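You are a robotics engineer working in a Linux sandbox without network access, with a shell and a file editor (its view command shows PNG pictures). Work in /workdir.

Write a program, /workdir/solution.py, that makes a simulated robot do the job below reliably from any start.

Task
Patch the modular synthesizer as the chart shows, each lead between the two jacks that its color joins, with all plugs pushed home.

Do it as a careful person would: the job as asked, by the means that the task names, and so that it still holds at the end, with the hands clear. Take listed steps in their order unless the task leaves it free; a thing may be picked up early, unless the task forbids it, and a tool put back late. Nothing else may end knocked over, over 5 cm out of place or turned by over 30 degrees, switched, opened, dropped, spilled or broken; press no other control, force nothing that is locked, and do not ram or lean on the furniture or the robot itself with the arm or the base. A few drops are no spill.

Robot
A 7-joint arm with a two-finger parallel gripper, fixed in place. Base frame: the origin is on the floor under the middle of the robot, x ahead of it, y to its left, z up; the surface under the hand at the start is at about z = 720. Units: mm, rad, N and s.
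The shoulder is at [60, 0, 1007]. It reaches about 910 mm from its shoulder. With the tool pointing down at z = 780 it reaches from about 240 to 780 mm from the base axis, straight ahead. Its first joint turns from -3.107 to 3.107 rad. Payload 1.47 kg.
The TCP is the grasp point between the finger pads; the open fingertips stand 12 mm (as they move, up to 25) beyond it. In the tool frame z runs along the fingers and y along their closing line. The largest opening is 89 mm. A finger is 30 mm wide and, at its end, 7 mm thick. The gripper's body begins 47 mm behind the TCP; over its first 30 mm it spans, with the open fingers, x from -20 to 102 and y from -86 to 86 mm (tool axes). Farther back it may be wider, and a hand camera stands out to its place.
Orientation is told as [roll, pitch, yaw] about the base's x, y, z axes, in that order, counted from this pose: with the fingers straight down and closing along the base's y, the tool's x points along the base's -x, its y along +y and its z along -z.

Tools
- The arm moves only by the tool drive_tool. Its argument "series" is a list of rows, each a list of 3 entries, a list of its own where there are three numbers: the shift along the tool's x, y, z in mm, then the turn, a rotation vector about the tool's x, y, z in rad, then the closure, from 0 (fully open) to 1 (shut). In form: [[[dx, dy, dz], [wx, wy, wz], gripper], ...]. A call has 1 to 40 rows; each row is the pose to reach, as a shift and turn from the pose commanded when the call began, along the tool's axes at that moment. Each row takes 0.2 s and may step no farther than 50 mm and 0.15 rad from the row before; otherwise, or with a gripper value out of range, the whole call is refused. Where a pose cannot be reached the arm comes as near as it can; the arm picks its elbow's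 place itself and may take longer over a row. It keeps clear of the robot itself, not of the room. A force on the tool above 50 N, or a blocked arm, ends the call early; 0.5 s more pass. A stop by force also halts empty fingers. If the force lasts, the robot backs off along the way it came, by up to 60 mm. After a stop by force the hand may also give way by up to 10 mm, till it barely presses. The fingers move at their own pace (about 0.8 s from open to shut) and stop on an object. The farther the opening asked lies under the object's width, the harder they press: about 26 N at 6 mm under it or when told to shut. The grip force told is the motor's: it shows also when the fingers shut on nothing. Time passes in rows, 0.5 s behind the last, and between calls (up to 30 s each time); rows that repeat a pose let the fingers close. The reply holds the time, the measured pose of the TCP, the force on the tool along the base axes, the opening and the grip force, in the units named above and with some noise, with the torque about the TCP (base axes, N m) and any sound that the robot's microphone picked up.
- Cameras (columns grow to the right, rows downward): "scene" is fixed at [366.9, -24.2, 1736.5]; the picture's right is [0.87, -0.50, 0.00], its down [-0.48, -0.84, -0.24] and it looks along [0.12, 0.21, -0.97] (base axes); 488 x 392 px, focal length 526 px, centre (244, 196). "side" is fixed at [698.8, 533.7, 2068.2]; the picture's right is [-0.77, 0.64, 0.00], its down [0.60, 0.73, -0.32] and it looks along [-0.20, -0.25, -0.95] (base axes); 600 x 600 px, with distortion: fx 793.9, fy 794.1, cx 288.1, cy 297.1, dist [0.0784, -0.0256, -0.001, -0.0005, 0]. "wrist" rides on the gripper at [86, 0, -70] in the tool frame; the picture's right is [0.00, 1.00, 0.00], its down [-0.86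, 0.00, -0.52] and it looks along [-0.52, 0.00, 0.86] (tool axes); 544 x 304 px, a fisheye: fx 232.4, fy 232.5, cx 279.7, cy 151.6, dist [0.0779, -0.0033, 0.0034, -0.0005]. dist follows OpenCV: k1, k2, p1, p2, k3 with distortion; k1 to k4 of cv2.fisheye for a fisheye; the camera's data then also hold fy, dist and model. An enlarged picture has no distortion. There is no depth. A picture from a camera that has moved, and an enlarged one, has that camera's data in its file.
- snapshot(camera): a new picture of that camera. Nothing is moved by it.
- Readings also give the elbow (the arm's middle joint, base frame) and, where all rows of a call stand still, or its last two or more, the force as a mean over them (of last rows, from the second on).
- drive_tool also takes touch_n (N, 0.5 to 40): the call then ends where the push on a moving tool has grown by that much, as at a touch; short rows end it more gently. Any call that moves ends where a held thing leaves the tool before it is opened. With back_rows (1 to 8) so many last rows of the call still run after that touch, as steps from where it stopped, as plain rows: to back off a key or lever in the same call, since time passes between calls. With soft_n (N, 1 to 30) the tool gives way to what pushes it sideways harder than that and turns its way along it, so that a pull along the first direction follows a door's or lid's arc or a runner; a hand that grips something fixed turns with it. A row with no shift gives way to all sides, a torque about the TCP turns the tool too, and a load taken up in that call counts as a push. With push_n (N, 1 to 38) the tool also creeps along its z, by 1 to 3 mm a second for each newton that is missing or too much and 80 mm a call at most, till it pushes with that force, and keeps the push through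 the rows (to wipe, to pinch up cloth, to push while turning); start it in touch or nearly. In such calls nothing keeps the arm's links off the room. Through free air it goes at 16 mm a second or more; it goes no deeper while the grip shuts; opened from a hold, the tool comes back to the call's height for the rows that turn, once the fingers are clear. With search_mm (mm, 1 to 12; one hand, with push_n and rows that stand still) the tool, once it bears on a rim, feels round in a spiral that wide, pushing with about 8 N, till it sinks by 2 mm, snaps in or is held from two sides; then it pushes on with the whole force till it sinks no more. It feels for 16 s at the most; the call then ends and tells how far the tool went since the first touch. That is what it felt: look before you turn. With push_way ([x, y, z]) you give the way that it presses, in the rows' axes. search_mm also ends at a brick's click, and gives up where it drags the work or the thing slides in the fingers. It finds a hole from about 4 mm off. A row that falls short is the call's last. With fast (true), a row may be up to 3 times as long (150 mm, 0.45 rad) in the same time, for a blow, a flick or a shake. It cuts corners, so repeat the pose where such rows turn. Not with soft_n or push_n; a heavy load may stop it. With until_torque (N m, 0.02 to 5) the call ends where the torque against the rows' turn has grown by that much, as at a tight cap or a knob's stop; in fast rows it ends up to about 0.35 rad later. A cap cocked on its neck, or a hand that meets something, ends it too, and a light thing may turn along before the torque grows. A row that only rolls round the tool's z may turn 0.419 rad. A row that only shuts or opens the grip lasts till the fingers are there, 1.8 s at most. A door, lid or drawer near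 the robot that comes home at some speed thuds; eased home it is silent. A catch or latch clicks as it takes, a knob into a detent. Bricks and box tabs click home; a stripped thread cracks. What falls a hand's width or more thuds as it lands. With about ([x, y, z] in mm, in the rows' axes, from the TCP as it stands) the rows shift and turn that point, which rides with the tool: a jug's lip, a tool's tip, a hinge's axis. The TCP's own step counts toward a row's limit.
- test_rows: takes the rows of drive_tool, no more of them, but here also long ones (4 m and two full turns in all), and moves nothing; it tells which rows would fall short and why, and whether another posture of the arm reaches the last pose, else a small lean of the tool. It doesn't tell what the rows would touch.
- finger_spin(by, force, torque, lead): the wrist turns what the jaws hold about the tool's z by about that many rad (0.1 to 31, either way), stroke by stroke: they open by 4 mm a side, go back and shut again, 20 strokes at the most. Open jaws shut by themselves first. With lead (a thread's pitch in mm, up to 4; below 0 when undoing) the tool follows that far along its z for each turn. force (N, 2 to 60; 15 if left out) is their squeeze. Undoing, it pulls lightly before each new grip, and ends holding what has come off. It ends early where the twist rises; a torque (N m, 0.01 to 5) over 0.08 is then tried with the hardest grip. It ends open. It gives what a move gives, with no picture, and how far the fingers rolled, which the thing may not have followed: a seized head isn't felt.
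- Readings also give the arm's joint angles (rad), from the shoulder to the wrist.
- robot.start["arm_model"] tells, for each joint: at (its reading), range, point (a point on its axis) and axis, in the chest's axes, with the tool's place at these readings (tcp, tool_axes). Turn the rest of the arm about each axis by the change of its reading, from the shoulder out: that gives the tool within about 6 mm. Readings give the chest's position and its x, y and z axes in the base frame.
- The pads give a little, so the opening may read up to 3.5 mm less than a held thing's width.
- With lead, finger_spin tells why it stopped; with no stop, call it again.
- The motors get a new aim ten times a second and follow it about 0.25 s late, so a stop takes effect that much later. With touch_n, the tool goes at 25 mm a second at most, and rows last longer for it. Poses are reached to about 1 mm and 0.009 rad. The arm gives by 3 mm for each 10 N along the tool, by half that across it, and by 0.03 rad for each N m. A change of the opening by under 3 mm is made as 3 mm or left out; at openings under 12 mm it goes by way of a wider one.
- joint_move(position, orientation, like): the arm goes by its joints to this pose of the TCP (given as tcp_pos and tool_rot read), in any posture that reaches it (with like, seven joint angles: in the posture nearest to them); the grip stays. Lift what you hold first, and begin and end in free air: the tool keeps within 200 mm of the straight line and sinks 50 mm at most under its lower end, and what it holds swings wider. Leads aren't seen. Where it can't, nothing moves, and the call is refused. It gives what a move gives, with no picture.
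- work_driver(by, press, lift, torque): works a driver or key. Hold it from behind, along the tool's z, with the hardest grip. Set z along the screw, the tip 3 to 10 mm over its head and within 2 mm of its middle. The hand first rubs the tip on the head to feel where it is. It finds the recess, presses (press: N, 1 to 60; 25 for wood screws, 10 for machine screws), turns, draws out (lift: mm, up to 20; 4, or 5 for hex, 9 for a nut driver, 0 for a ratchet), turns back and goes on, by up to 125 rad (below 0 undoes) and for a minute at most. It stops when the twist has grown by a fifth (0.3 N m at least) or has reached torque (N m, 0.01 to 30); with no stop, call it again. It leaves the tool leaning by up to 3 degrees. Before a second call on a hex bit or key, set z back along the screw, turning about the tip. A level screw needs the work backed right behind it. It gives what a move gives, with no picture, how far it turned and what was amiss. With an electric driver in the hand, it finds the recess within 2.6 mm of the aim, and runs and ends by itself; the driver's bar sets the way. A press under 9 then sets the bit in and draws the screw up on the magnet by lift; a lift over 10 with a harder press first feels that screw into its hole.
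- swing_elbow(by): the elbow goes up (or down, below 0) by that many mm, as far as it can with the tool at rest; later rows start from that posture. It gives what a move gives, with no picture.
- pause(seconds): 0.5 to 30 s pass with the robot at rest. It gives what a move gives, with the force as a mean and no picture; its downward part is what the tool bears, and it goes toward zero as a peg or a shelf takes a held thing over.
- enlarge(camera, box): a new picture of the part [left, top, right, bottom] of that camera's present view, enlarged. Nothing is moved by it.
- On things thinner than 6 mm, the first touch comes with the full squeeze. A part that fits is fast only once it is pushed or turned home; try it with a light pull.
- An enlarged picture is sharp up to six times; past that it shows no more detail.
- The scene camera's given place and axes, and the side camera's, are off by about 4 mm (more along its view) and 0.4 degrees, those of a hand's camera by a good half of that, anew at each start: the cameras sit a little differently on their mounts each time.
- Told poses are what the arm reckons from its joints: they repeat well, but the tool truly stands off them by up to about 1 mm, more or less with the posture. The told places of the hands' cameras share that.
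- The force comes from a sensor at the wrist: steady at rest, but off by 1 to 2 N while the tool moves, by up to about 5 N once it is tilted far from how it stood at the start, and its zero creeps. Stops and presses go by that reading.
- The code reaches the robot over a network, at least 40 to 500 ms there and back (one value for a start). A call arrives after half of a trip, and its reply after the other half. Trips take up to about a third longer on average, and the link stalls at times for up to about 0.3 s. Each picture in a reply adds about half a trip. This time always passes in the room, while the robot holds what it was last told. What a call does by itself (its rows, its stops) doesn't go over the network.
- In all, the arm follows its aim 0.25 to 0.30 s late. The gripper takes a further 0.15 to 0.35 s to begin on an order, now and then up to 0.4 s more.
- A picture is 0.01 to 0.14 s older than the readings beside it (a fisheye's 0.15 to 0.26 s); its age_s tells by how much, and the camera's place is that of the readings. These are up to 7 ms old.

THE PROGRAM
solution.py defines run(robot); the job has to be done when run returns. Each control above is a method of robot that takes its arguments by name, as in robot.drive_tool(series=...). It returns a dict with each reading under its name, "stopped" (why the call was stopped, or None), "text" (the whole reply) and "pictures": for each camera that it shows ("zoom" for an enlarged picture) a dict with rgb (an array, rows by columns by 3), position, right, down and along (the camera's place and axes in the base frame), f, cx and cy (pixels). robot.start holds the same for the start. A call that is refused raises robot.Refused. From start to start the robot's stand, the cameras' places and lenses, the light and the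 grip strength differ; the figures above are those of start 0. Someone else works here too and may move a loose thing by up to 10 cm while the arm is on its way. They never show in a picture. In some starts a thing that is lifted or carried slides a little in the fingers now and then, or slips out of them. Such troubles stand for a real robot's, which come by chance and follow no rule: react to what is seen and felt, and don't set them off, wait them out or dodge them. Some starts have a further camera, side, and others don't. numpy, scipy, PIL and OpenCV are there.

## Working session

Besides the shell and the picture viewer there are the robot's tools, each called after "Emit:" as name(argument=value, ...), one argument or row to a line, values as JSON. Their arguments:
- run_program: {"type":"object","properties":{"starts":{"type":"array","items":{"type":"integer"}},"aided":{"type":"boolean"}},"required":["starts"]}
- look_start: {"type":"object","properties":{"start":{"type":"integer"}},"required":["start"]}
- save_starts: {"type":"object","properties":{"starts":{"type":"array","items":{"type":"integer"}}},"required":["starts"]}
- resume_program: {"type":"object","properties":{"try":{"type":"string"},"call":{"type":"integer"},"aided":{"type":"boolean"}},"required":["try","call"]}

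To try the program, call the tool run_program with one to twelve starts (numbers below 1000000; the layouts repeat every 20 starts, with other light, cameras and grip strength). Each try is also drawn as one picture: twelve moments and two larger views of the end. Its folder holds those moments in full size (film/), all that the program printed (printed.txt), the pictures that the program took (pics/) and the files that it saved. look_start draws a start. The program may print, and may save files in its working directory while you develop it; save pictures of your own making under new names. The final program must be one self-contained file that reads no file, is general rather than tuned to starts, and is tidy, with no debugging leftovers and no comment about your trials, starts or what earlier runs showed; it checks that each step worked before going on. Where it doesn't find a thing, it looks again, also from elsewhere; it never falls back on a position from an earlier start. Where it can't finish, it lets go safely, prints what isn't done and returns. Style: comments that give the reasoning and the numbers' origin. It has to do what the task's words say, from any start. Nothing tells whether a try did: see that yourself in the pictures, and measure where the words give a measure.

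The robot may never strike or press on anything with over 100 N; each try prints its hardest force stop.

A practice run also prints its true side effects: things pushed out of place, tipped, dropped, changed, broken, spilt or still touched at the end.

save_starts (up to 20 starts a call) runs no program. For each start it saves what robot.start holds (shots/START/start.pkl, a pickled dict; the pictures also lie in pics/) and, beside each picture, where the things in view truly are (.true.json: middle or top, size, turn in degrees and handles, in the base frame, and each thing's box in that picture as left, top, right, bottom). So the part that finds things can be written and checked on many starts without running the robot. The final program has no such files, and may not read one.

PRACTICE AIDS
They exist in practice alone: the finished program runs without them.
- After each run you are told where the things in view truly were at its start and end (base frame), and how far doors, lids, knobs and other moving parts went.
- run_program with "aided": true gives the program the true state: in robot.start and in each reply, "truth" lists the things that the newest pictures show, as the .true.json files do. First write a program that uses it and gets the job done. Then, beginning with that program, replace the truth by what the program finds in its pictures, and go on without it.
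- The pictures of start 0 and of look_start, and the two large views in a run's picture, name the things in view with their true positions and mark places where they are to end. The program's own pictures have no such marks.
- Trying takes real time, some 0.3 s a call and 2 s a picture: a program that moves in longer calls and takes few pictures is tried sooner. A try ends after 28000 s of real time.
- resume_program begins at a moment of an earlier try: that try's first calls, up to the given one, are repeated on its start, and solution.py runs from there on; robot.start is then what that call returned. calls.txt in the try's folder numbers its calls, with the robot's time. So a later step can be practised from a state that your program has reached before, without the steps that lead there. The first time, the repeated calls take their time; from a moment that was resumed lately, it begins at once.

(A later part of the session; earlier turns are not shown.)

```bash
cd /workdir; sed -n 520,1060p solution.py
```

```text
        return moved(best) if brightness(best) > 1.55 * brightness(best + [5, 5, 0]) else None


# ---------------------------------------------------------------- colours and the chart

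HUES = {'red': 4.0, 'yellow': 47.0, 'green': 131.0, 'blue': 219.0}      # degrees
COLOURS = (*HUES, 'white')


def colour_mask(rgb, colour, white_from, hue_within=22):
    """Where a picture has a lead's colour. White is what is pale and brighter than white_from."""
    hue, saturation, value = np.moveaxis(cv2.cvtColor(rgb, cv2.COLOR_RGB2HSV), -1, 0)
    if colour == 'white':
        mask = (saturation < 0.22) & (value > white_from)
    else:
        # The leads' saturation is over 0.45, the bench's under 0.25; overexposure bleaches them.
        vivid = saturation > np.interp(value, [235, 252], [0.33, 0.1])
        mask = (np.abs((hue - HUES[colour] + 180) % 360 - 180) < hue_within) & vivid & (value > 20)
    return mask.astype(np.uint8)


def white_levels(colour):
    """The values of white_from to try, over the ground's brightness: the mat is pale grey, the panel dark."""
    return np.array([1.35, 1.6, 1.15, 2.1] if colour == 'white' else [0])


def chart_sheet(case):
    """The plane in which the chart stands: behind the case, leaning back by 30 degrees."""
    return Sheet(case.to_base([0.0, 216.0, 68.0]), case.axes[:, 0],
                 case.axes @ [0.0, np.sin(30 * DEG), np.cos(30 * DEG)], (330, 190), 1.5)


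def read_chart(view, case):
    """{colour: its two jacks}, or None. The chart draws each jack as a disc of its lead's colour."""
    sheet = chart_sheet(case)
    rgb, seen = view.sample(sheet.points), view.sees(sheet.points)
    if not seen.any():
        return None
    paper = np.percentile(rgb.mean(2)[seen], 95)

    def share(mask, inner, outer):
        """How much of the ring between two radii round each cell the mask covers."""
        reach = int(outer / sheet.cell)
        radius = sheet.cell * np.hypot(*np.mgrid[-reach:reach + 1, -reach:reach + 1])
        ring = ((radius >= inner) & (radius <= outer)).astype(np.float32)
        return cv2.filter2D(mask.astype(np.float32), -1, ring / ring.sum())

    # The discs are 22 mm wide, on dark grey; the legend's squares and the room are not.
    dark_grey = seen & (rgb.max(2) < 0.7 * paper) & (np.ptp(rgb, axis=2) < 0.2 * rgb.max(2))
    on_drawing = share(dark_grey, 14, 19) > 0.55
    discs = []
    for colour in COLOURS:
        cover = share(colour_mask(rgb, colour, 0.8 * paper) & seen, 0, 9.5) * on_drawing
        for _ in range(2):
            row, col = np.unravel_index(cover.argmax(), cover.shape)
            if cover[row, col] < 0.5:                    # a drawn cord alone covers a third
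                return None
            discs.append((row * sheet.cell, col * sheet.cell, colour))
            cv2.circle(cover, (int(col), int(row)), int(25 / sheet.cell), 0, -1)
    discs.sort()
    rows = [sorted(half, key=lambda disc: disc[1]) for half in (discs[:5], discs[5:])]
    across = np.array([[disc[1] for disc in row] for row in rows])
    pitch = np.diff(across).mean()
    if np.abs(np.diff(across) - pitch).max() > 0.3 * pitch or np.abs(across[0] - across[1]).max() > 0.4 * pitch:
        return None
    return {colour: [(col, row) for col, row in JACKS if rows[row][col][2] == colour] for colour in COLOURS}


# ---------------------------------------------------------------- plugs that lie about

class Plug(namedtuple('Plug', 'middle axis')):
    """The middle of a plug's barrel and the direction of its pin."""

    def along(self, distance):
        return self.middle + np.multiply.outer(distance, self.axis)

    @property
    def tip(self):
        return self.along(BARREL_LENGTH / 2 + PIN_LENGTH)

    @property
    def angle(self):
        """Of a plug in tool axes: the lean of the hand that sets it upright."""
        return np.arctan2(self.axis[0], self.axis[2])


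def silhouette(plug, eye):
    """Points on the outline of the barrel as seen from eye, and the outward direction at each."""
    ahead = (eye - plug.middle) @ plug.axis
    abeam = eye - plug.along(ahead)
    near, across = unit(abeam), unit(np.cross(plug.axis, abeam))
    graze = np.arccos(BARREL_RADIUS / np.linalg.norm(abeam))
    points, normals = [], []
    for side in (-1, 1):
        radial = np.cos(graze) * near + side * np.sin(graze) * across
        for station in np.linspace(-13, 14, 10):
            points.append(plug.along(station) + BARREL_RADIUS * radial)
            normals.append(radial)
    for end, rounding in ((1, 0.1), (-1, 1.2)):          # the rim at the boot is rounded
        # Of an end that faces the eye the far rim shows, but not behind the pin or the boot.
        facing = end * ahead > BARREL_LENGTH / 2
        for angle in np.array([40, 47, 54, 61, 68] if facing else [5, 18, 31, 44, 57]) * DEG:
            for side in (-1, 1):
                radial = (-1 if facing else 1) * np.cos(angle) * near + side * np.sin(angle) * across
                point = plug.along(end * (BARREL_LENGTH / 2 - rounding)) + (BARREL_RADIUS - rounding) * radial
                normal = unit(np.cross(point - eye, np.cross(plug.axis, radial)))
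                normal *= np.sign(normal @ (radial + end * plug.axis))
                points.append(point + rounding * normal)
                normals.append(normal)
    return np.array(points), np.array(normals)


def likeness(rgb, colour):
    """A measure that falls from a barrel to whatever is behind it, and mixes as light does."""
    if colour == 'white':
        return rgb.mean(-1)
    return rgb @ np.cos((HUES[colour] - np.array([0, 120, 240])) * DEG)


def fit_plug(view, colour, plug, expected, hidden=None):
    """Fits a barrel to the edges round a guess. Gives the plug and the share of edges that agree.

    One picture tells little about range and slope, so expected(plug) lists what is known
    besides: (derivative by shift and turn, error, standard deviation). hidden(points)
    tells which points of the outline cannot be seen.
    """
    for reach in (3.0, 2.0, 1.2, 0.8):
        points, normals = silhouette(plug, view.position)
        if hidden:
            shown = ~hidden(points)
            points, normals = points[shown], normals[shown]
        offsets = np.arange(-reach - 0.4, reach + 0.45, 0.1)
        tangents = unit(np.cross(normals, points - view.position))
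        lines = points[:, None] + offsets[:, None] * normals[:, None]
        profiles = np.mean([likeness(view.sample(lines + slide * tangents[:, None]), colour)
                            for slide in (-0.4, 0.0, 0.4)], 0)
        fall = np.maximum(-np.gradient(gaussian_filter1d(profiles, 1.5, axis=1), axis=1), 0)[:, 2:-2] + 1e-6
        peak = fall.max(1, keepdims=True)
        near_peak = np.abs(np.arange(fall.shape[1]) - fall.argmax(1)[:, None]) < 5
        weights = np.maximum(fall - 0.6 * peak, 0) * near_peak
        edges = weights @ offsets[2:-2] / weights.sum(1)
        clear = peak[:, 0] > 0.15 * np.median(peak)
        slopes = np.hstack([normals, np.cross(points - plug.middle, normals)])
        known = [*expected(plug), (np.r_[0, 0, 0, plug.axis], 0.0, 0.01)]
        step = np.zeros(6)
        for tolerance in reach * np.array([1.0, 0.5, 0.25, 0.25]):
            weight = clear / np.sqrt(1 + ((edges - slopes @ step) / tolerance) ** 2) / 0.2
            step = np.linalg.lstsq(np.vstack([slopes * weight[:, None], [d / sd for d, _, sd in known]]),
                                   np.r_[edges * weight, [-error / sd for _, error, sd in known]], rcond=None)[0]
        plug = Plug(plug.middle + step[:3], turn(step[3:]) @ plug.axis)
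    return plug, np.mean(clear & (np.abs(edges - slopes @ step) < 0.35))


def lying_at(z):
    """What to expect of a plug on a level surface; it may lie on a cord or lean on an edge."""
    return lambda plug: [(np.r_[UP, 0, 0, 0], plug.middle[2] - z, 4.0),
                         (np.r_[0, 0, 0, np.cross(plug.axis, UP)], plug.axis[2], 0.1)]


def pin_evidence(view, plug, colour):
    """Above zero where the pin is at the end that plug says: the other has a black boot and a cord."""
    across = unit(np.cross(plug.axis, view.position - plug.middle))
    near = np.cross(across, plug.axis)

    def patch(end, first, last, radius, half_width):
        """The side that faces the camera, from first to last beyond an end of the barrel."""
        centres = plug.along(end * (BARREL_LENGTH / 2 + np.linspace(first, last, 8))) + radius * near
        return view.sample(centres[:, None] + np.outer(np.linspace(-half_width, half_width, 13), across))

    barrel = likeness(patch(1, -24, -8, 6.5, 3), colour).mean()
    shine, cord = [], []
    for end in (1, -1):
        shine.append(np.sort(patch(end, 3, 8.5, 3.2, 2.2).mean((1, 2)))[:4].mean())
        # A cord has the barrel's colour over 3 mm of its width; a pin's glint is narrower.
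        cord.append(np.clip(np.sort(likeness(patch(end, 12, 17, 2, 3), colour))[:, -6].mean() / barrel, 0, 1))
    return np.log((shine[0] + 5) / (shine[1] + 5)) + 1.5 * (cord[1] - cord[0])


def find_plugs(view, colour, sheet):
    """The plugs of a colour that lie at about a level sheet's height."""
    rgb, seen = view.sample(sheet.points), view.sees(sheet.points)
    if not seen.any():
        return []
    ground = np.median(rgb.max(2)[seen])
    whole = cv2.erode(seen.astype(np.uint8), sheet.disc(3), borderValue=0)
    plugs = []
    for white_from in ground * white_levels(colour):
        # Opening drops the cords (4 mm) and leaves the barrels (14 mm).
        mask = cv2.morphologyEx(colour_mask(rgb, colour, white_from) * seen, cv2.MORPH_OPEN, sheet.disc(5.5))
        mask &= cv2.dilate(cv2.morphologyEx(mask, cv2.MORPH_OPEN, sheet.disc(9.5)), sheet.disc(3))
        for contour in cv2.findContours(mask, cv2.RETR_EXTERNAL, cv2.CHAIN_APPROX_NONE)[0]:
            middle, size, angle = cv2.minAreaRect(contour)
            width, length = np.sort(size) * sheet.cell
            if not (10.5 < width < 23 and 19 < length < 50 and 1.3 < length / width < 3.3
                    and cv2.contourArea(contour) > 0.75 * size[0] * size[1]
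                    and whole[contour[:, 0, 1], contour[:, 0, 0]].all()):
                continue
            angle = angle * DEG + (90 * DEG if size[0] < size[1] else 0)
            plug = Plug(sheet.place(middle), np.cos(angle) * sheet.ex + np.sin(angle) * sheet.ey)
            evidence = pin_evidence(view, plug, colour)
            plug, agreed = fit_plug(view, colour, plug._replace(axis=np.copysign(1, evidence) * plug.axis),
                                    lying_at(sheet.centre[2]))
            if (agreed > 0.6 and pin_evidence(view, plug, colour) > 0.4
                    and all(np.linalg.norm(other.middle - plug.middle) > 10 for other in plugs)):
                plugs.append(plug)
    return plugs


def barrel_mask(view, colour, white_from, distance):
    """Where a picture has a lead's colour over more than a cord's width. The case's wood is 15 degrees off red."""
    size = 2 * int(4 * view.focal[0] / distance) + 1
    mask = colour_mask(view.rgb, colour, white_from * np.median(view.rgb.max(2)), 10 if colour == 'red' else 22)
    return cv2.morphologyEx(mask, cv2.MORPH_OPEN, cv2.getStructuringElement(cv2.MORPH_ELLIPSE, (size, size)))


def masked(view, mask, points):
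    return map_coordinates(mask, np.moveaxis(view.pixels(points), -1, 0)[::-1], order=0)


def fit_to_masks(views, masks, near):
    """The barrel near a point whose outlines fit the masks best, and the share in which they overlap."""
    sights = unit([near - view.position for view in views])
    flatten = np.eye(3) - sights[:, :, None] * sights[:, None]
    points = np.array([Sheet(np.zeros(3), *view.axes.T[:2], (27, 27), 1.5).points.reshape(-1, 3) for view in views])
    points = points @ flatten
    shown = np.array([masked(view, mask, near + grid) for view, mask, grid in zip(views, masks, points)])

    def misfit(v):
        # A rod with round ends has about the barrel's outline.
        offsets = points - (flatten @ v[:3])[:, None]
        half = (flatten @ unit(v[3:]))[:, None] * (BARREL_LENGTH / 2 - 0.7 * BARREL_RADIUS)
        along = np.clip(np.sum(offsets * half, 2) / (np.sum(half ** 2, 2) + 1e-6), -1, 1)
        model = np.clip(0.5 + (BARREL_RADIUS - np.linalg.norm(offsets - along[..., None] * half, axis=2)) / 1.5, 0, 1)
        return -np.mean(np.minimum(model, shown).sum(1) / (np.maximum(model, shown).sum(1) + 1))

    guesses = [np.r_[0, 0, 0, 10 * level(yaw * DEG) + 3 * UP] for yaw in range(0, 360, 90)]
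    best = min((minimize(misfit, v, method='Nelder-Mead',
                         options={'initial_simplex': np.vstack([v, v + 3 * np.eye(6)]), 'maxfev': 300})
                for v in guesses), key=lambda fit: fit.fun)
    return Plug(near + best.x[:3], unit(best.x[3:])), -best.fun


def find_in_space(views, colour, centre, case, filled):
    """The loose plug near a point, in any attitude, or None: it is where most views show its colour."""
    def free(points):
        """Not in a standing plug, nor at the chart with its coloured legend."""
        local = case.to_local(points)[..., :2]
        apart = [np.linalg.norm(local - JACKS[key][:2], axis=-1) > BARREL_RADIUS + 3 for key in filled]
        return np.all([local[..., 1] < 130, *apart], 0)

    points = centre + np.moveaxis(np.mgrid[-90:90:2.5, -90:90:2.5, -65:65:2.5], 0, -1)
    for white_from in white_levels(colour) if len(views) > 2 else ():
        masks = [barrel_mask(view, colour, white_from, np.linalg.norm(centre - view.position)) for view in views]
        votes = np.mean([masked(view, mask, points) for view, mask in zip(views, masks)], 0) ** 2
        # A barrel stands out of the space round it; a pale stretch of the mat does not.
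        contrast = uniform_filter(votes * free(points), 5) - 2 * uniform_filter(votes, 21, mode='nearest')
        plug, overlap = fit_to_masks(views, masks, points[np.unravel_index(contrast.argmax(), contrast.shape)])
        if overlap > 0.55 and free(plug.middle):         # a barrel gives about 0.8, a tangle of cords 0.3
            evidence = sum(pin_evidence(view, plug, colour) for view in views)
            return plug._replace(axis=np.copysign(1, evidence) * plug.axis)
    return None


def swung_plug(angle, x=0.4, z=13.5):
    """A plug in tool axes, at this angle from the tool's z. It turns about a point near its front."""
    axis = np.array([np.sin(angle), 0.0, np.cos(angle)])
    return Plug(np.array([x, 0.0, z]) - 10 * axis, axis)


def held_plug(view, colour, origin, axes):
    """How the swung plug sits in the tool, whose pose is given; None where its boot is not seen.

    The camera looks along the plane in which the plug turns, so the angle shows only in how
    the boot and the barrel are foreshortened.
    """
    eye = (view.position - origin) @ axes

    def sights(plug):
        """The directions of the barrel's front rim and of the boot's two ends."""
        near = np.cross([0, 1, 0], plug.axis)
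        rays = plug.along(np.array([16.0, -16.2, -16.2, -26.1])) + np.outer([6.8, 6.2, 4.5, 3.0], near) - eye
        front, rim, base, end = np.arctan2(-rays[:, 0], rays[:, 2])
        return np.array([front, max(rim, base), end])            # the rear rim may hide the boot's base

    step = 0.04 * DEG
    usual = sights(swung_plug(SWUNG_ANGLE))
    angles = np.arange(usual[0] - 9 * DEG, usual[2] + 7 * DEG, step)
    line = eye * [1, 0, 1] + 112 * np.column_stack([-np.sin(angles), 0 * angles, np.cos(angles)])

    def rise(offsets, measure):
        rgb = view.sample(origin + (line[:, None] + np.outer(offsets, [0, 1, 0])) @ axes.T)
        return np.gradient(gaussian_filter1d(measure(rgb).mean(1), 2.5))

    def edge(slope, near, within):
        peak = np.argmax(np.where(np.abs(angles - near) < within, slope, -np.inf))
        weights = np.maximum(slope - 0.5 * slope[peak], 0) * (np.abs(angles - angles[peak]) < 4.5 * step) + 1e-12
        return weights @ angles / weights.sum()

    # The boot is a black stretch of about the usual length between the barrel and the cord.
    middle = rise(np.linspace(-1.2, 1.2, 7), lambda rgb: np.log(rgb.max(-1) + 8))
    length = round((usual[2] - usual[1]) / step)
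    both = np.minimum(-middle[:-length], maximum_filter1d(middle, 45)[length:])
    both[np.abs(angles[:-length] - usual[1]) > 6 * DEG] = 0
    if both.max() < 0.01:
        return None
    rear = edge(-middle, angles[both.argmax()], 0.4 * DEG)
    coloured = rise(np.linspace(-2.5, 2.5, 9), lambda rgb: likeness(rgb, colour) / (rgb.mean(-1) + 10))
    seen = np.array([edge(coloured, rear + usual[0] - usual[1], 1.3 * DEG), rear,
                     edge(middle, rear + usual[2] - usual[1], 0.9 * DEG)])

    def errors(v):
        miss = sights(swung_plug(*v)) - seen
        slide = swung_plug(v[0]).axis[::2]
        moved = v[1:] - swung_plug(SWUNG_ANGLE).along(10.0)[::2]
        # Each over its standard deviation: the three edges, then how plugs usually end up.
        return [miss[1] / (0.2 * DEG), (miss[2] - miss[1]) / (0.06 * DEG), (miss[0] - miss[1]) / (0.13 * DEG),
                (v[0] - SWUNG_ANGLE) / (3 * DEG), moved @ slide / 2.0, moved @ [slide[1], -slide[0]] / 0.7]

    return swung_plug(*least_squares(errors, [SWUNG_ANGLE, 0.4, 13.5], loss='soft_l1', x_scale=[0.03, 1, 1]).x)


# ---------------------------------------------------------------- what is at a jack

def cords_near(view, jack):
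    """The points round a free jack that cords hide from a camera straight over it."""
    sheet = level_sheet(jack, 0.0, (48, 48), 0.5)
    rgb = view.sample(sheet.points)
    panel, white = np.percentile(rgb.max(2), [35, 98])
    mask = np.max([colour_mask(rgb, colour, (panel + white) / 2) for colour in COLOURS], 0)
    mask[np.linalg.norm(sheet.points - jack, axis=2) < NUT_RADIUS + 2.5] = 0
    # Opening drops the print (2 mm) and leaves the cords (4 mm).
    count, labels, stats, _ = cv2.connectedComponentsWithStats(cv2.morphologyEx(mask, cv2.MORPH_OPEN, sheet.disc(3)))
    large = [label for label in range(1, count) if stats[label, cv2.CC_STAT_AREA] * sheet.cell ** 2 > 45]
    return sheet.points[np.isin(labels, large)]


def standing_height(view, colour, jack):
    """How far a plug in a jack stands out of it, as seen aslant; None where none is seen there."""
    near = level(bearing(view.position - jack))
    heights = np.arange(-6, 72, 0.5)
    points = (jack + BOOT_RADIUS * near + heights[:, None, None] * UP
              + np.outer(np.linspace(-2.0, 2.0, 7), np.cross(UP, near)))
    if not view.sees(points).all():
        return None
    rgb = view.sample(points)
    bright = np.median(rgb.max(2), 1)
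    panel = np.percentile(view.sample(level_sheet(jack, 0.0, (25, 25), 2.0).points).max(2), 35)
    coloured = colour_mask(rgb, colour, max(0.55 * np.percentile(bright, 75), 1.2 * panel)).mean(1)

    def mean(values, top, first, last):
        return values[(heights > top + first) & (heights <= top + last)].mean()

    # The barrel has its colour from end to end, and its top is a sharp edge against the black boot.
    tops = [top for top in np.arange(-3, 30, 0.5) + BARREL_LENGTH
            if mean(coloured, top, -28, 0) > 0.7 and mean(coloured, top, -3, 0) > 0.6
            and mean(bright, top, 1.5, 6) < 0.55 * mean(bright, top, -28, 0)]
    if not tops:
        return None
    return max(tops, key=lambda top: mean(bright, top, -3, 0) - mean(bright, top, 0, 3)) - BARREL_LENGTH


# ---------------------------------------------------------------- grasps and room

# A lying plug has to end upright, but the arm cannot reach it with a flat hand. So it is taken
# from above near its pin, and its boot is lowered on the case's edge: that swings it pin-down
# between the pads.
PICK_OPENING = 25.0                  # over 5 mm of play on each side of a barrel
PICK_AHEAD = 13.0                    # the fingers' middle, ahead of the barrel's
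FINGER_END = np.array([0.0, 0.0, FINGERTIP])
SWING_LEAN = -20 * DEG               # keeps the swung pin 10 mm over the mat
SWUNG_ANGLE = 25.5 * DEG             # from the tool's z: there the boot slips past the edge
SHOULDER_GRIP = np.array([-7.0, 0.0, 29.0])      # a barrel's top in the tool, 1.5 mm clear of the leaning fingers
CRUISE = 200.0                       # TCP over the panel, well over the cords' arches
CARRY = 135.0                        # with a plug: lower, so that its cord drags the other plug less


def slab(xs, half_width, z):
    """Points across the hand at one place along the tool's z."""
    ys = np.linspace(-half_width, half_width, 2 + int(half_width / 9))
    return [(x, y, z) for x in np.linspace(*xs, 4) for y in ys]


def finger_outline(z):
    """How far a finger or its link stands outside the pad's face, as the hand's camera shows it."""
    return np.interp(z, [-45, -37, -25, -15, 7, 10], [44, 29, 17, 17, 12, 7])


# Fingers and links, the camera and the wrist, in tool axes, with the jaws at PICK_OPENING.
HAND_POINTS = np.vstack(
    [slab((-15, 15) if z > -15 else (-20, 20), PICK_OPENING / 2 + finger_outline(z), z) for z in np.arange(25, -80, -6)]
    + [slab((20, 102), 30, z) for z in (-58, -80, -100)]
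    + [slab((-46, 46), 46, z) for z in np.arange(-80, -261, -20)])


def grasp_of(plug):
    """The grasp from above, with the camera on the pin's side and the fingertips on the ground."""
    return Pose.putting(FINGER_END, plug.along(PICK_AHEAD) - BARREL_RADIUS * UP, bearing(plug.axis), 0.0)


def swing_pose(case, end, y):
    """The fingertips 8 mm over an end of the case, and 2.5 mm outside it."""
    return Pose.putting(FINGER_END + [-FINGER_HALF_WIDTH - 2.5, 0.0, 8.0], case.to_base([end * 157.0, y, -1.0]),
                        bearing(end * case.axes[:, 0]), SWING_LEAN)


def cord_bend(poses, anchor):
    """How far the cord is wound round the hand after these poses, from a pick at the first.

    It leaves the jaws on the side away from the camera and has to get to the anchor.
    """
    exits = [heading(pose) + np.pi for pose in poses]
    bearings = np.unwrap([bearing(anchor - pose.p) for pose in poses])
    return wrap(exits[0] - bearings[0]) + (exits[-1] - exits[0]) - (bearings[-1] - bearings[0])


def orbit(start, end, anchor, side):
    """Places from start to end that lead round an anchor, never opposite the given side of it."""
    first, last = (wrap(bearing(p - anchor) - bearing(side)) for p in (start, end))
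    radii = [np.linalg.norm((p - anchor)[:2]) for p in (start, end)]
    count = int(abs(last - first) / (35 * DEG)) + 2
    return [anchor * [1, 1, 0] + np.interp(f, [0, 1], radii) * level(bearing(side) + first + f * (last - first))
            + np.interp(f, [0, 0.5], [start[2], end[2]]) * UP for f in np.arange(1, count + 1) / count]


def gap_to_plugs(case, pose, jacks, height):
    """The least distance from the hand to what stands this high in these jacks."""
    points = case.to_local(pose.p + HAND_POINTS @ pose.axes.T)
    points[:, 2] = np.maximum(points[:, 2] - height, 0)
    return min([np.linalg.norm(points - JACKS[key], axis=1).min() - BARREL_RADIUS for key in jacks], default=np.inf)


def gap_to_furniture(case, pose):
    """The least distance from the hand to the case, to its row of knobs or to the chart."""
    x, y, z = case.to_local(pose.p + HAND_POINTS @ pose.axes.T).T
    before_chart = (216 - y) * np.cos(30 * DEG) + (z - 68) * np.sin(30 * DEG)
    outside = ([np.abs(x) - CASE_HALF[0], np.abs(y) - CASE_HALF[1], z],
               [np.abs(x) - 125, np.abs(y - 38) - 9, z - 10],
               [np.abs(x) - 220, before_chart, z - 205])
    return np.linalg.norm(np.maximum(outside, 0), axis=1).min()


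# ---------------------------------------------------------------- the job

class Job:
    def __init__(self, robot):
        self.robot = robot
        self.hand = Hand(robot)
        self.case = self.panel = self.patch = None
        self.loose = {colour: [] for colour in COLOURS}      # where lying plugs were last seen
        self.laid_out = {}                                   # where they lay at first
        self.filled = {}                                     # jack: colour of the plug that stands in it
        self.home = set()                                    # jacks whose plug is pushed home
        self.sides = {}                                      # jack: the yaw at which it got its plug
        self.repushed = dict.fromkeys(JACKS, 0)
        self.taken_from = None                               # the grasp of the plug in the hand
        self.missed = []                                     # where the jaws have shut on nothing

    def on_mat(self, x, y):
        """Where the middle of a plug is that lies on the mat."""
        return self.case.to_base([x, y, BARREL_RADIUS - MAT_DEPTH])

    def gap(self, pose):
        """The least distance from the hand to anything that stands firm."""
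        return min(gap_to_furniture(self.case, pose),
                   gap_to_plugs(self.case, pose, self.filled, BARREL_LENGTH + BOOT_LENGTH))

    # ---- getting about

    def route(self, pose, height=CRUISE):
        """Stops that lead to a pose over everything that stands on the bench."""
        cruise = self.case.origin[2] + height
        return [end.at_height(max(end.p[2], cruise)) for end in (self.hand.pose, pose)] + [pose]

    def rise(self):
        """Takes the open hand up from among the cords. One that lies on a finger would pull out its plug."""
        x, y, _ = self.hand.axes.T
        for aside in (x, y, -y, -x):
            try:
                if self.hand.p[2] < self.case.origin[2] + CARRY:
                    self.hand.move(self.route(self.hand.pose, CARRY + 15)[0], step=10, touch_n=3)
                return
            except Stopped:
                self.hand.shift(-12 * UP, touch_n=3)
                self.hand.shift(35 * level(bearing(aside)), touch_n=3)
        raise Trouble('the hand is caught in a cord')

    def tidy_posture(self):
        """Brings the elbow back over the shoulder; long series of turns let it wander."""
        place = self.case.to_base([0.0, -120.0, 220.0])
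        yaw = bearing(place - SHOULDER)
        orientation = Rotation.from_matrix(Pose(place, yaw, 0.0).axes @ TOOL_AT_ZERO).as_euler('xyz')
        self.rise()
        self.hand.move(self.route(self.hand.pose)[0])
        try:
            self.hand.note(self.robot.joint_move(position=place.tolist(), orientation=orientation.tolist(),
                                                 like=[yaw, 0.0, 0.0, 1.8, 0.0, 1.5, 0.0]))
        except self.robot.Refused:
            self.hand.move(*self.route(Pose(place, yaw, 0.0)))

    def look(self, point, radius, distance, swing=0.0, lean=-15 * DEG):
        """An enlarged picture of a point's surroundings, or None where the arm cannot get it."""
        for extra in (0.0, -20 * DEG, 20 * DEG):
            pose = viewing_pose(point, distance, bearing(point - SHOULDER) + swing, lean + extra)
            if (gap_to_furniture(self.case, pose) > 25 and np.linalg.norm(to_wrist(pose)) < WRIST_REACH + 25
                    and self.hand.can_reach(*self.route(pose))):
                self.hand.move(*self.route(pose))
                return self.hand.zoom(point, radius)
        return None

    # ---- the survey

    def search_for_case(self):
        """The fixed cameras' view of the case; where the arm hides it, from other places of the arm."""
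        views = [View(picture) for picture in self.robot.start['pictures'].values()]
        for swing in np.array([0, 45, -45, 80, -80, 0]) * DEG:
            case = find_case(views, TABLE_Z + PANEL_HEIGHT)
            if case:
                return case
            self.hand.move(Pose(SHOULDER + 380 * level(swing) + 60 * UP, swing, -25 * DEG))
            views = [self.hand.snapshot(), View(self.robot.snapshot(camera='scene')['pictures']['scene'])]
        raise Trouble('the synthesizer was not found')

    def survey(self):
        self.case = self.search_for_case()
        self.hand.grip(PICK_OPENING)
        self.tidy_posture()
        sightings = []
        for swing, lean in ((-135, 25), (-70, 0), (0, -20), (70, 0), (135, 25)):
            view = self.look(self.case.to_base([0.0, -12.0, 0.0]), 135, 240, swing * DEG, lean * DEG)
            seen = sight_jacks(view, self.case, 16) if view else {}
            if len(seen) >= 4:
                sightings.append((view, seen))
                self.case, self.hand.mount, misfit = calibrate(sightings, self.case)
        if len(sightings) < 3 or misfit > 1.0:
            raise Trouble('the jacks could not be measured')
        self.hand.gains = white_balance([view for view, _ in sightings], self.case)
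        self.panel = PanelMap([view.corrected(self.hand.mount, self.hand.gains) for view, _ in sightings], self.case)
        for swing, lean in ((0, -50), (25, -35), (-25, -35)):
            view = self.look(chart_sheet(self.case).centre, 240, 400, swing * DEG, lean * DEG)
            self.patch = view and read_chart(view, self.case)
            if self.patch:
```

```bash
cd /workdir; sed -n 1060,1560p solution.py
```

```text
            if self.patch:
                break
        else:
            raise Trouble('the chart could not be read')
        for x, y in ((-270, -80), (270, -80), (0, -140)):
            self.look_over(self.on_mat(x, y))
        self.laid_out = dict(self.loose)

    def look_at_case(self):
        """Measures the case anew: it stands loose on the mat."""
        for swing in (0, 60, -60):
            view = self.look(self.case.to_base([0.0, -10.0, 0.0]), 240, 340, swing * DEG)
            case = view and self.panel.locate(view, self.case, 115, np.arange(-24, 25, 3) * DEG)
            if case:
                self.case = case
                return
        raise Trouble('the synthesizer is not where it stood')

    def look_over(self, point, swing=0.0):
        """Renews the list of lying plugs round a point at the height of their axes."""
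        view = self.look(point, 165, 340, swing)
        if view is None:
            return
        sheet = level_sheet(point, self.case.yaw, (240, 240), 1.0)
        for colour in COLOURS:
            found = [plug for plug in find_plugs(view, colour, sheet) if not self.is_in_jack(view, plug)
                     and abs(plug.middle[2] - self.resting_heights(plug.middle)[0]) < 25]
            unseen = [plug for plug in self.loose[colour] if not view.sees_round(plug.middle, 32)
                      and all(np.linalg.norm(plug.middle - other.middle) > 20 for other in found)]
            self.loose[colour] = (found + unseen)[:2 - list(self.filled.values()).count(colour)]

    def resting_heights(self, place):
        """How high the axis of a lying plug may be there: on the panel, else on the mat or the table."""
        on_panel = np.all(np.abs(self.case.to_local(place)[:2]) < CASE_HALF)
        return self.case.origin[2] + BARREL_RADIUS - np.array([0.0] if on_panel else [MAT_DEPTH, PANEL_HEIGHT])

    def is_in_jack(self, view, plug):
        sight = unit(plug.middle - view.position)
        return any(np.linalg.norm(np.cross(self.case.jack(key) + BARREL_LENGTH / 2 * UP - view.position, sight)) < 12
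                   for key in self.filled)

    def find(self, colour):
        """The lying plugs of a colour, freshly seen: where they lay, else all round the case and on it."""
        places = [self.on_mat(x, y) for x, y in ((0, -140), (-270, -60), (270, -60), (-240, 80), (240, 80))]
        places += [self.case.to_base([x, 0.0, BARREL_RADIUS]) for x in (-70.0, 70.0)]
        places += [self.on_mat(x, y) for x, y in ((0, 120), (-400, -130), (400, -130), (-180, -220), (180, -220))]
        if self.loose[colour]:
            last = np.mean([plug.middle for plug in self.loose[colour]], 0)
            places = sorted([last, *places], key=lambda place: np.linalg.norm(place - last))
        wanted = 2 - list(self.filled.values()).count(colour)
        for swing in (0, 60):
            for count, place in enumerate(places, 1):
                self.look_over(place, swing * DEG)
                if len(self.loose[colour]) >= (wanted if count < 4 else 1):
                    return self.loose[colour]
        raise Astray(f'no loose {colour} plug is in sight')

    # ---- taking a plug

    def close_look(self, colour, plug):
        """The plug as it is seen now, from just over it."""
        view = self.hand.zoom(plug.middle, 55)
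        found = find_plugs(view, colour, level_sheet(plug.middle, bearing(plug.axis), (60, 45), 0.5))
        found = [other for other in found
                 if np.linalg.norm(other.middle - plug.middle) < 22 and other.axis @ plug.axis > 0.9]
        if not found:
            raise Astray(f'the {colour} plug does not lie where it seemed to')
        seen = min(found, key=lambda other: np.linalg.norm(other.middle - plug.middle))
        over_ground = min(seen.middle[2] - self.resting_heights(seen.middle), key=abs)
        if abs(over_ground) < 6:                             # as near as its size in a picture tells
            sight = seen.middle - view.position
            seen = Plug(seen.middle - sight * over_ground / sight[2], level(bearing(seen.axis)))
        return seen

    def pick_up(self, colour, plug):
        """Looks again from over the plug, feels for the ground beside it and shuts."""
        self.hand.move(*self.route(grasp_of(plug).moved(55 * UP - 20 * plug.axis), CARRY))
        grasp = grasp_of(self.close_look(colour, plug))
        if self.gap(grasp.moved(3 * UP)) < 2.5:
            raise Astray(f'the {colour} plug lies too near the case')
        self.hand.move(grasp.moved(25 * UP), grasp.moved(7 * UP), step=15, touch_n=8)
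        self.hand.settle(grasp.moved(7 * UP), 1.0)
        self.hand.shift(-12 * UP, step=1.0, rest=0, touch_n=2.5)
        self.hand.shift(1.0 * UP)
        self.taken_from = self.hand.pose
        self.hand.grip(0)
        if not self.hand.holds_barrel:
            self.hand.grip(PICK_OPENING)
            raise Astray(f'the jaws did not shut on the {colour} barrel')

    def put_back(self):
        """Sets down what the hand holds where it came from, leaning so that a swung plug has least to fall."""
        pose = Pose.putting(FINGER_END, self.taken_from.p - (FINGERTIP - 45) * UP, self.taken_from.yaw, -30 * DEG)
        pose = pose if self.gap(pose.moved(-35 * UP)) > 5 else self.taken_from.moved(45 * UP)
        try:
            self.hand.shift(35 * UP, touch_n=12)
            self.haul(*self.route(pose, CARRY))
        except Trouble as trouble:
            print(f'The plug is set down where it is: {trouble}.')
        while self.hand.p[2] > TABLE_Z + FINGERTIP:
            height = self.hand.p[2]
            if self.hand.shift(-60 * UP, step=2.0, rest=0, touch_n=2.5) or self.hand.p[2] > height - 30:
                break

    def let_go(self):
        if self.hand.closure == 1 and self.hand.width > 2:
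            self.put_back()
        self.hand.grip(PICK_OPENING)

    def search_in_space(self, colour, near):
        """A loose plug that leans on the case, hangs by its cord or lies among the knobs."""
        places = [self.case.to_base([x, y, 0.0]) for x in (-160, 0, 160) for y in (-70, 60)]
        for place in sorted(places, key=lambda place: np.linalg.norm(place - near)):
            for _ in range(2):                           # the second time with the plug in the middle of the views
                views = [self.look(place, 110, 280, swing * DEG, lean * DEG)
                         for swing, lean in ((-140, 20), (-60, 15), (0, -15), (60, 15), (140, 20))]
                plug = find_in_space([view for view in views if view], colour, place, self.case, self.filled)
                if plug is None:
                    break
                if np.linalg.norm(plug.middle - place) < 60:
                    return plug
                place = plug.middle
        raise Astray(f'no loose {colour} plug is near the case')

    def roomiest_grasp(self, plug):
        """Where the fingers get at a plug best: from its pin to the stiff bit of cord behind its boot."""
        def merit(pose, station, aside):
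            gaps = [min(self.gap(pose.moved(-back * pose.axes[:, 2])), 6) for back in (0, 12, 25)]
            sunk = max(self.case.origin[2] - MAT_DEPTH - (pose.p + HAND_POINTS @ pose.axes.T)[:, 2].min(), 0)
            faults = [abs(winding(pose)) > 166 * DEG, *(np.linalg.norm(pose.p - p) < 12 for p in self.missed)]
            # In mm of room; an upright grasp on the barrel's middle is the surest.
            unsure = abs(station) / 10 + abs(aside) / 4 + abs(pose.lean) / (30 * DEG)
            return min(gaps) + np.mean(gaps) / 3 - sunk - unsure - 20 * any(faults)

        options = []
        stations, leans = range(-40, 31, 5), range(-45, 46, 15)
        for station, aside, lean, about in itertools.product(stations, (-4, 0, 4), leans, (0, 180)):
            pose = Pose.putting(FINGER_END + [0.0, aside, -5.0], plug.along(station),
                                bearing(plug.axis) + about * DEG, lean * DEG)
            options.append((merit(pose, station, aside), pose))
        for _, pose in sorted(options, key=lambda option: -option[0])[:40]:
            if self.hand.can_reach(*self.route(pose.moved(-50 * pose.axes[:, 2])), pose):
                return pose
        raise Astray('a loose plug is out of reach')

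    def retrieve(self, colour, near):
        """Takes a plug that lies badly, and lays it on a free place where its lead lay at first."""
        plug = self.search_in_space(colour, near)
        grasp = self.roomiest_grasp(plug)
        clear = grasp.moved(-50 * grasp.axes[:, 2])
        lying = [other.middle for others in self.loose.values() for other in others]
        spot = min(self.laid_out[colour] or [Plug(self.on_mat(0, -170), self.case.axes[:, 0])],
                   key=lambda spot: (any(np.linalg.norm(spot.middle - other) < 35 for other in lying),
                                     np.linalg.norm(spot.middle - self.case.origin)))
        self.taken_from = grasp_of(spot)._replace(yaw=bearing(spot.axis) + grasp.yaw - bearing(plug.axis))
        self.hand.move(*self.route(clear.moved(40 * UP)))
        self.hand.move(clear, touch_n=4)
        self.hand.shift(grasp.p - self.hand.p, step=2.0, touch_n=3)
        self.hand.grip(0)
        if self.hand.width < 2:
            self.missed.append(grasp.p)
            raise Astray(f'the jaws missed the {colour} plug')
        self.let_go()
        self.loose[colour] = [spot]

    def haul(self, *stops):
        """Moves with a plug in the hand, slowly: a caught cord drags the case off with 8 N."""
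        self.hand.move(*stops, step=30, insist=True, touch_n=4)

    def swing_down(self, colour, anchor):
        """Swings the held plug pin-down on an end of the case. Tells how it then sits in the tool."""
        here = self.hand.pose
        start = min((swing_pose(self.case, end, -55.0) for end in (-1, 1)),
                    key=lambda pose: np.linalg.norm(pose.p - here.p) + 100 * abs(cord_bend([here, pose], anchor)))
        over = start.moved(25 * UP)
        stops = [here.at_height(max(over.p[2], here.p[2] + 30)), over]
        if min(gap_to_plugs(self.case, pose, self.filled, 70) for pose in self.hand.path(stops, 20, 0.3)) < 5:
            stops = self.route(over, CARRY)
        self.haul(*stops)
        self.hand.move(start, step=25)
        self.hand.settle(start, 0.7)
        # The boot pushes the arm out and up, so the way down slants in, and is then made good.
        x, _, z = start.axes.T
        blocked = (self.hand.shift(16 * z, step=2.5, rest=0, touch_n=25)
                   or self.hand.shift(28 * z - 4 * x, step=2.0, touch_n=25))
        for _ in range(0 if blocked else 3):
            miss = (start.p + 40 * z - self.hand.p) @ start.axes
            if abs(miss[0]) < 0.8 and miss[2] < 3:
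                break
            self.hand.shift(np.clip(miss[0], -2, 2) * x + np.clip(miss[2] - 1.5, 0, 4) * z, step=1.5)
        self.hand.shift(10 * x, step=5, rest=0)
        self.hand.shift(-45 * z, step=15)
        held = self.look_at_held(colour)
        if blocked or held is None:
            raise Trouble(f'the {colour} plug did not swing down')
        return held

    def look_at_held(self, colour):
        if not self.hand.holds_barrel:
            raise Trouble(f'the {colour} plug has slipped out')
        view = self.hand.zoom(self.hand.p + self.hand.axes @ [3.0, 0.0, 14.0], 47)
        held = held_plug(view, colour, self.hand.p, self.hand.axes)
        return held

    # ---- putting it in

    def insertion_yaw(self, held, key, wish):
        """From which side to lean in: clear of the upright plugs, within reach, and then as wished."""
        def deep(yaw):
            return Pose.putting(held.tip, self.case.jack(key) - 20 * UP, yaw, held.angle)

        def cost(yaw):
            pose = deep(yaw)
            gaps = [gap_to_plugs(self.case, pose, self.filled, height) for height in (44, 80)]
            stretch = np.linalg.norm(to_wrist(pose.moved(-90 * pose.axes[:, 2])))      # as the hand leaves
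            faults = [gaps[0] < 4, abs(winding(pose)) > 166 * DEG, stretch > WRIST_REACH]
            return 1000 * sum(faults) + wish(pose) / DEG - min(gaps[1], 15)

        for yaw in sorted(self.case.yaw + np.arange(0, 360, 10) * DEG, key=cost):
            if self.hand.can_reach(*self.route(deep(yaw))):
                return yaw
        raise Trouble(f'jack {key} is out of reach')

    def way_to(self, hover, anchor, fall):
        """Stops that bring the held plug high over its jack. A second plug lays its lead's arch towards fall."""
        raised, above, _ = self.route(hover, CARRY)
        places = [(3 * raised.p + above.p) / 4, above.p]
        if fall is not None:
            places = orbit(raised.p, hover.at_height(self.case.origin[2] + CRUISE).p + 60 * fall, anchor, fall)
        # The hand turns along the way, and has done so by the last stop but one.
        end = self.hand.path([hover], np.inf, np.inf)[-1]
        shares = np.minimum(np.arange(1, len(places) + 1) / (len(places) - 1), 1)
        return [raised] + [Pose(place, raised.yaw + share * (end.yaw - raised.yaw),
                                raised.lean + share * (end.lean - raised.lean)) for place, share in zip(places, shares)]

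    def aim(self, colour, key, held, yaw, fall):
        """Measures the case and the held plug once more, and stops with the pin 25 mm over the jack."""
        view = self.hand.snapshot()
        case = (self.panel.locate(view, self.case, 12, np.arange(-2, 3, 2) * DEG)
                or self.panel.locate(view, self.case, 115, np.arange(-24, 25, 3) * DEG))
        self.case = case or self.case
        hover = Pose.putting(held.tip, self.case.jack(key) + 25 * UP, yaw, held.angle)
        # Straight down, a second plug's slack would curl up under its pin. So the slack is set down
        # well behind the jack and trails from there, with the pin 90 mm up, over the other arches.
        behind = [] if fall is None else [hover.moved(distance * fall + 65 * UP) for distance in (100, 15)]
        self.haul(*behind, hover.moved(45 * UP), hover)
        return self.look_at_held(colour) or held

    def wipe(self, key, held, yaw, cords):
        """Pushes a cord off the jack with the pin, from the side: under the barrel it would stop the plug."""
        jack = self.case.jack(key)

        def low(offset):
            return Pose.putting(held.tip, jack + offset + 1.5 * UP, yaw, held.angle)

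        def room(way):
            offsets = (26 * way, -14 * way)
            if (min(gap_to_plugs(self.case, low(offset), self.filled, 44) for offset in offsets) < 3
                    or max(self.case.to_local(jack + offset)[1] for offset in offsets) > 24):      # the knobs
                return 0.0
            return np.linalg.norm(cords - (jack + 26 * way), axis=1).min()

        way = max((level(angle) for angle in np.arange(0, 360, 15) * DEG), key=room)
        if room(way) > 12:
            self.haul(low(26 * way).moved(45 * UP), low(26 * way), low(-14 * way), low(0 * way).moved(1.5 * UP))

    def insert(self, key, held, yaw):
        """Slides the pin in as far as it goes freely. Tells how far the plug then stands out, or None."""
        jack = self.case.jack(key)

        def tip():
            return self.hand.p + self.hand.axes @ held.tip - jack

        start = Pose.putting(held.tip, jack + min(tip()[2], 8.0) * UP, yaw, held.angle)
        self.hand.move(start, step=10, touch_n=8)
        self.hand.settle(start, 0.7)
        self.hand.shift(-(tip()[2] + 14) * UP, step=1.0, rest=0, touch_n=3)
        if tip()[2] > -8:
            self.hand.press(6, 1.0)
        if tip()[2] > -5:
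            self.hand.shift(np.zeros(3), rest=2, push_n=8, search_mm=7, push_way=(-UP @ self.hand.axes).tolist())
        if tip()[2] > -5:
            return None
        # A pin that leans by over 4 degrees binds. Where the hand found the hole tells to which side.
        off = tip() @ level(yaw)
        for by in np.copysign(DEG, -off) * np.array([0.0, np.clip(abs(off) / 0.55, 4, 12), 4.0, -14.0]):
            if by:
                self.hand.press(1, 0.6)
                mouth = (jack - self.hand.p) @ self.hand.axes
                self.hand.move(Pose.putting(mouth, jack, self.hand.pose.yaw, self.hand.pose.lean + by))
                held = swung_plug(held.angle + by, *held.along(10.0)[::2])
            for force in (8, 14):
                self.hand.press(force, 1.6)
                if tip()[2] < -16 and self.hand.holds_barrel:
                    self.hand.press(2, 0.8)
                    return PIN_LENGTH + tip()[2]
        return None

    def push_home(self, colour, key, height):
        """Shuts on the boot and presses on the top of the barrel: the pads' friction gives only 20 N.

        The hand keeps its lean, so that the cord leaves the jaws low down and is not caught.
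        """
        jack, heard = self.case.jack(key), len(self.hand.heard)
        for _ in range(4):
            self.hand.grip(PICK_OPENING)
            self.hand.move(self.boot_pose(key, height), step=10, insist=True, touch_n=6)
            self.hand.grip(0)
            if 5 < self.hand.width < 11:
                break
            height += np.copysign(3.5, self.hand.width - 8)  # it was the barrel, or the cord
        if 5 < self.hand.width < 11:
            for force in (8, 22, 30, 38):
                self.hand.press(force, 2.0)
                height = (self.hand.p + self.hand.axes @ SHOULDER_GRIP - jack)[2] + 1.5 - BARREL_LENGTH
                if 'snap' in self.hand.heard[heard:] or not -5 < height < (16 if force > 8 else 28):
                    break
            self.hand.press(2, 1.6)
        self.hand.grip(PICK_OPENING)
        self.hand.shift(-60 * self.hand.axes[:, 2], step=5, rest=0, touch_n=3)
        self.rise()
        if not self.hand.heard[heard:].endswith('snap'):
            raise Trouble(f'the {colour} plug did not snap into jack {key}')
        self.home.add(key)

    def boot_pose(self, key, height):
        return Pose.putting(SHOULDER_GRIP, self.case.jack(key) + (height + BARREL_LENGTH) * UP,
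                            self.sides[key], SWUNG_ANGLE)

    # ---- one plug, from the mat to its jack

    def can_take(self, plug):
        return self.gap(grasp_of(plug).moved(3 * UP)) > 2.5

    def choose(self, colour):
        """The plug to take and its jack.

        The inner plug goes first: the other would drag it against the case. The lead's loop is to
        lie towards the back, and each plug keeps its side of the loop, which leaves it untwisted.
        """
        plugs = sorted(self.find(colour),
                       key=lambda plug: (not self.can_take(plug), np.linalg.norm(plug.middle - self.case.origin)))
        plug, other = plugs[0], plugs[-1]
        on_left = np.cross(plug.axis + other.axis, other.middle - plug.middle)[2] > 0
        free = sorted((key for key in self.patch[colour] if key not in self.filled), reverse=not on_left)
        spans = [np.linalg.norm(self.case.jack(key) - other.middle) for key in free]
        return plug, free[0 if spans[0] < CORD_LENGTH - 45 else np.argmin(spans)]

    def fall_side(self, key, mate):
        """Where a lead's arch is to fall: backwards, and never towards the plug that already stands."""
        line, back = unit(self.case.jack(mate) - self.case.jack(key)), self.case.axes[:, 1]
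        fall = back - max(back @ line, 0) * line
        return unit(fall) if np.linalg.norm(fall) > 0.1 else np.cross(UP, line)

    def plug_one(self, colour):
        self.tidy_posture()
        self.look_at_case()
        plug, key = self.choose(colour)
        self.loose[colour] = [lying for lying in self.loose[colour] if lying is not plug]
        mate = next(mate for mate in self.patch[colour] if mate != key)
        other = [plug, *self.loose[colour]][-1]
        anchor, fall, most_bend = other.along(-80.0), None, 150 * DEG      # the cord goes from the hand to the anchor
        if mate in self.filled:
            anchor, fall = self.case.jack(mate), self.fall_side(key, mate)
        elif np.linalg.norm(other.middle - self.case.jack(key)) < 0.6 * CORD_LENGTH:
            most_bend = 90 * DEG     # a slack cord that is bent farther back swings under the pin
        view = self.look(self.case.jack(key), 70, 300)
        cords = cords_near(view, self.case.jack(key)) if view else np.zeros((0, 3))
        crossed = (np.linalg.norm(cords - self.case.jack(key), axis=1) < 12).any()

        self.pick_up(colour, plug)
        trail = [self.hand.pose]
        held = self.swing_down(colour, anchor)
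        trail.append(self.hand.pose)

        def wish(pose):
            """The cord should leave the hand on the side of the fall, and not be wound round it."""
            astray = wrap(pose.yaw + np.pi - bearing(self.case.axes[:, 1] if fall is None else fall))
            return abs(astray) + 3 * max(abs(cord_bend([*trail, pose], anchor)) - most_bend, 0)

        yaw = self.sides[key] = self.insertion_yaw(held, key, wish)
        self.haul(*self.way_to(Pose.putting(held.tip, self.case.jack(key) + 25 * UP, yaw, held.angle), anchor, fall))
        for _ in range(2):
            held = self.aim(colour, key, held, yaw, fall)
            if crossed:
                self.wipe(key, held, yaw, cords)
            height = self.insert(key, held, yaw)
            if height is not None:
                self.filled[key] = colour
                return self.push_home(colour, key, height)
            self.hand.shift(30 * UP, step=3, touch_n=15)
            self.haul(self.route(self.hand.pose, CARRY)[0])
        raise Trouble(f'the {colour} plug did not go into jack {key}')

    # ---- the whole

    def inspect(self):
        """Looks at the panel from four sides. Tells how far each plug that is not home stands out."""
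        self.tidy_posture()
        self.look_at_case()
        seen = {key: [] for key in self.sides}
        colours = {key: colour for colour in COLOURS for key in self.patch[colour]}
        for swing in (-150, -90, 90, 150) if seen else ():
            view = self.look(self.case.to_base([0.0, -12.0, 20.0]), 160, 300, swing * DEG, 25 * DEG)
            for key in seen if view else ():
                seen[key].append(standing_height(view, colours[key], self.case.jack(key)))
        seen = {key: sorted(height for height in heights if height is not None) for key, heights in seen.items()}
        # In a single view, a plug that lies behind an empty jack may seem to stand in it.
        seen = {key: heights if key in self.filled or len(heights) > 1 else [] for key, heights in seen.items()}
        # The pictures' sharpness shifts all heights alike, so the plugs that snapped are the measure.
        snapped = [height for key in self.home for height in seen[key]]
        zero = np.clip(np.median(snapped), -2, 2) if len(snapped) > 4 else 0.0
        trusted = set() if 'pop' in self.hand.heard else self.home
        self.hand.heard, self.filled, self.home, out = '', {}, set(), {}
        for key, heights in seen.items():
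            # Each height is good to 1 mm, but a cord across the view may add to one.
            height = heights[(len(heights) - 1) // 2] - zero if heights else np.inf
            if height < 2 or (key in trusted and len(heights) < 2):
                self.home.add(key)
            elif heights:
                out[key] = height
            else:
                continue
            self.filled[key] = colours[key]
        return out

    def set_right(self):
        """After a mishap and at the end: frees the hand, and pushes home what stands out, three times at most."""
        self.let_go()
        for key, height in self.inspect().items():
            self.repushed[key] += 1
            if self.repushed[key] <= 3:
                near = self.boot_pose(key, height)
                near = near.moved(25 * level(near.yaw) + 25 * UP)
                self.hand.move(*self.route(near.moved(50 * UP)))
                self.hand.move(near, touch_n=4)
                self.push_home(self.filled[key], key, height)

    def order(self):
        """From the back to the front and from left to right, so that the arches fall behind the work."""
        def rank(colour):
            x, y, _ = np.mean([JACKS[key] for key in self.patch[colour]], 0)
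            return -y, x

        return sorted(COLOURS, key=rank)

    def patch_all(self):
        """Works through the leads. One that keeps failing is left until the others are done."""
        failures, astray = dict.fromkeys(COLOURS, 0), {}
        in_doubt, checked, mishaps = False, False, 0
        while mishaps < 12:
            waiting = [colour for colour in self.order() if not self.filled.keys() >= set(self.patch[colour])]
            colour = min(waiting, key=lambda colour: failures[colour] // 3, default=None)
            try:
                if in_doubt or 'pop' in self.hand.heard or (colour is None and not checked):
                    colour, in_doubt = None, False
                    self.set_right()
                    checked = True
                elif colour is None:
                    return
                elif colour in astray:
                    self.retrieve(colour, astray.pop(colour))
                else:
                    checked = False
                    self.plug_one(colour)
            except (Trouble, self.robot.Refused) as trouble:
                print(f'Trying again: {trouble}.')
                in_doubt, mishaps = True, mishaps + 1
                if colour:
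                    failures[colour] += 1
                    # The first time, the plug may just have been moved while the hand was on its way.
                    if isinstance(trouble, Astray) and failures[colour] > 1:
                        astray[colour] = self.hand.p

    def leave(self):
        """Lets go and takes the hand up, away from the synthesizer."""
        self.let_go()
        if self.case:
            self.tidy_posture()

    def unfinished(self):
        if self.patch is None:
            return ['every plug']
        return [f'the {colour} plug for jack {key}' for colour in COLOURS for key in self.patch[colour]
                if key not in self.home]


def run(robot):
    job = Job(robot)
    for step in (job.survey, job.patch_all):
        try:
            step()
        except (Trouble, robot.Refused) as trouble:
            print(f'Giving up: {trouble}.')
            break
    try:
        job.leave()
    except (Trouble, robot.Refused) as trouble:
        print(f'The hand could not withdraw: {trouble}.')
    left = job.unfinished()
    print('Not done: ' + ', '.join(left) + '.' if left else 'All ten plugs are home.')
```

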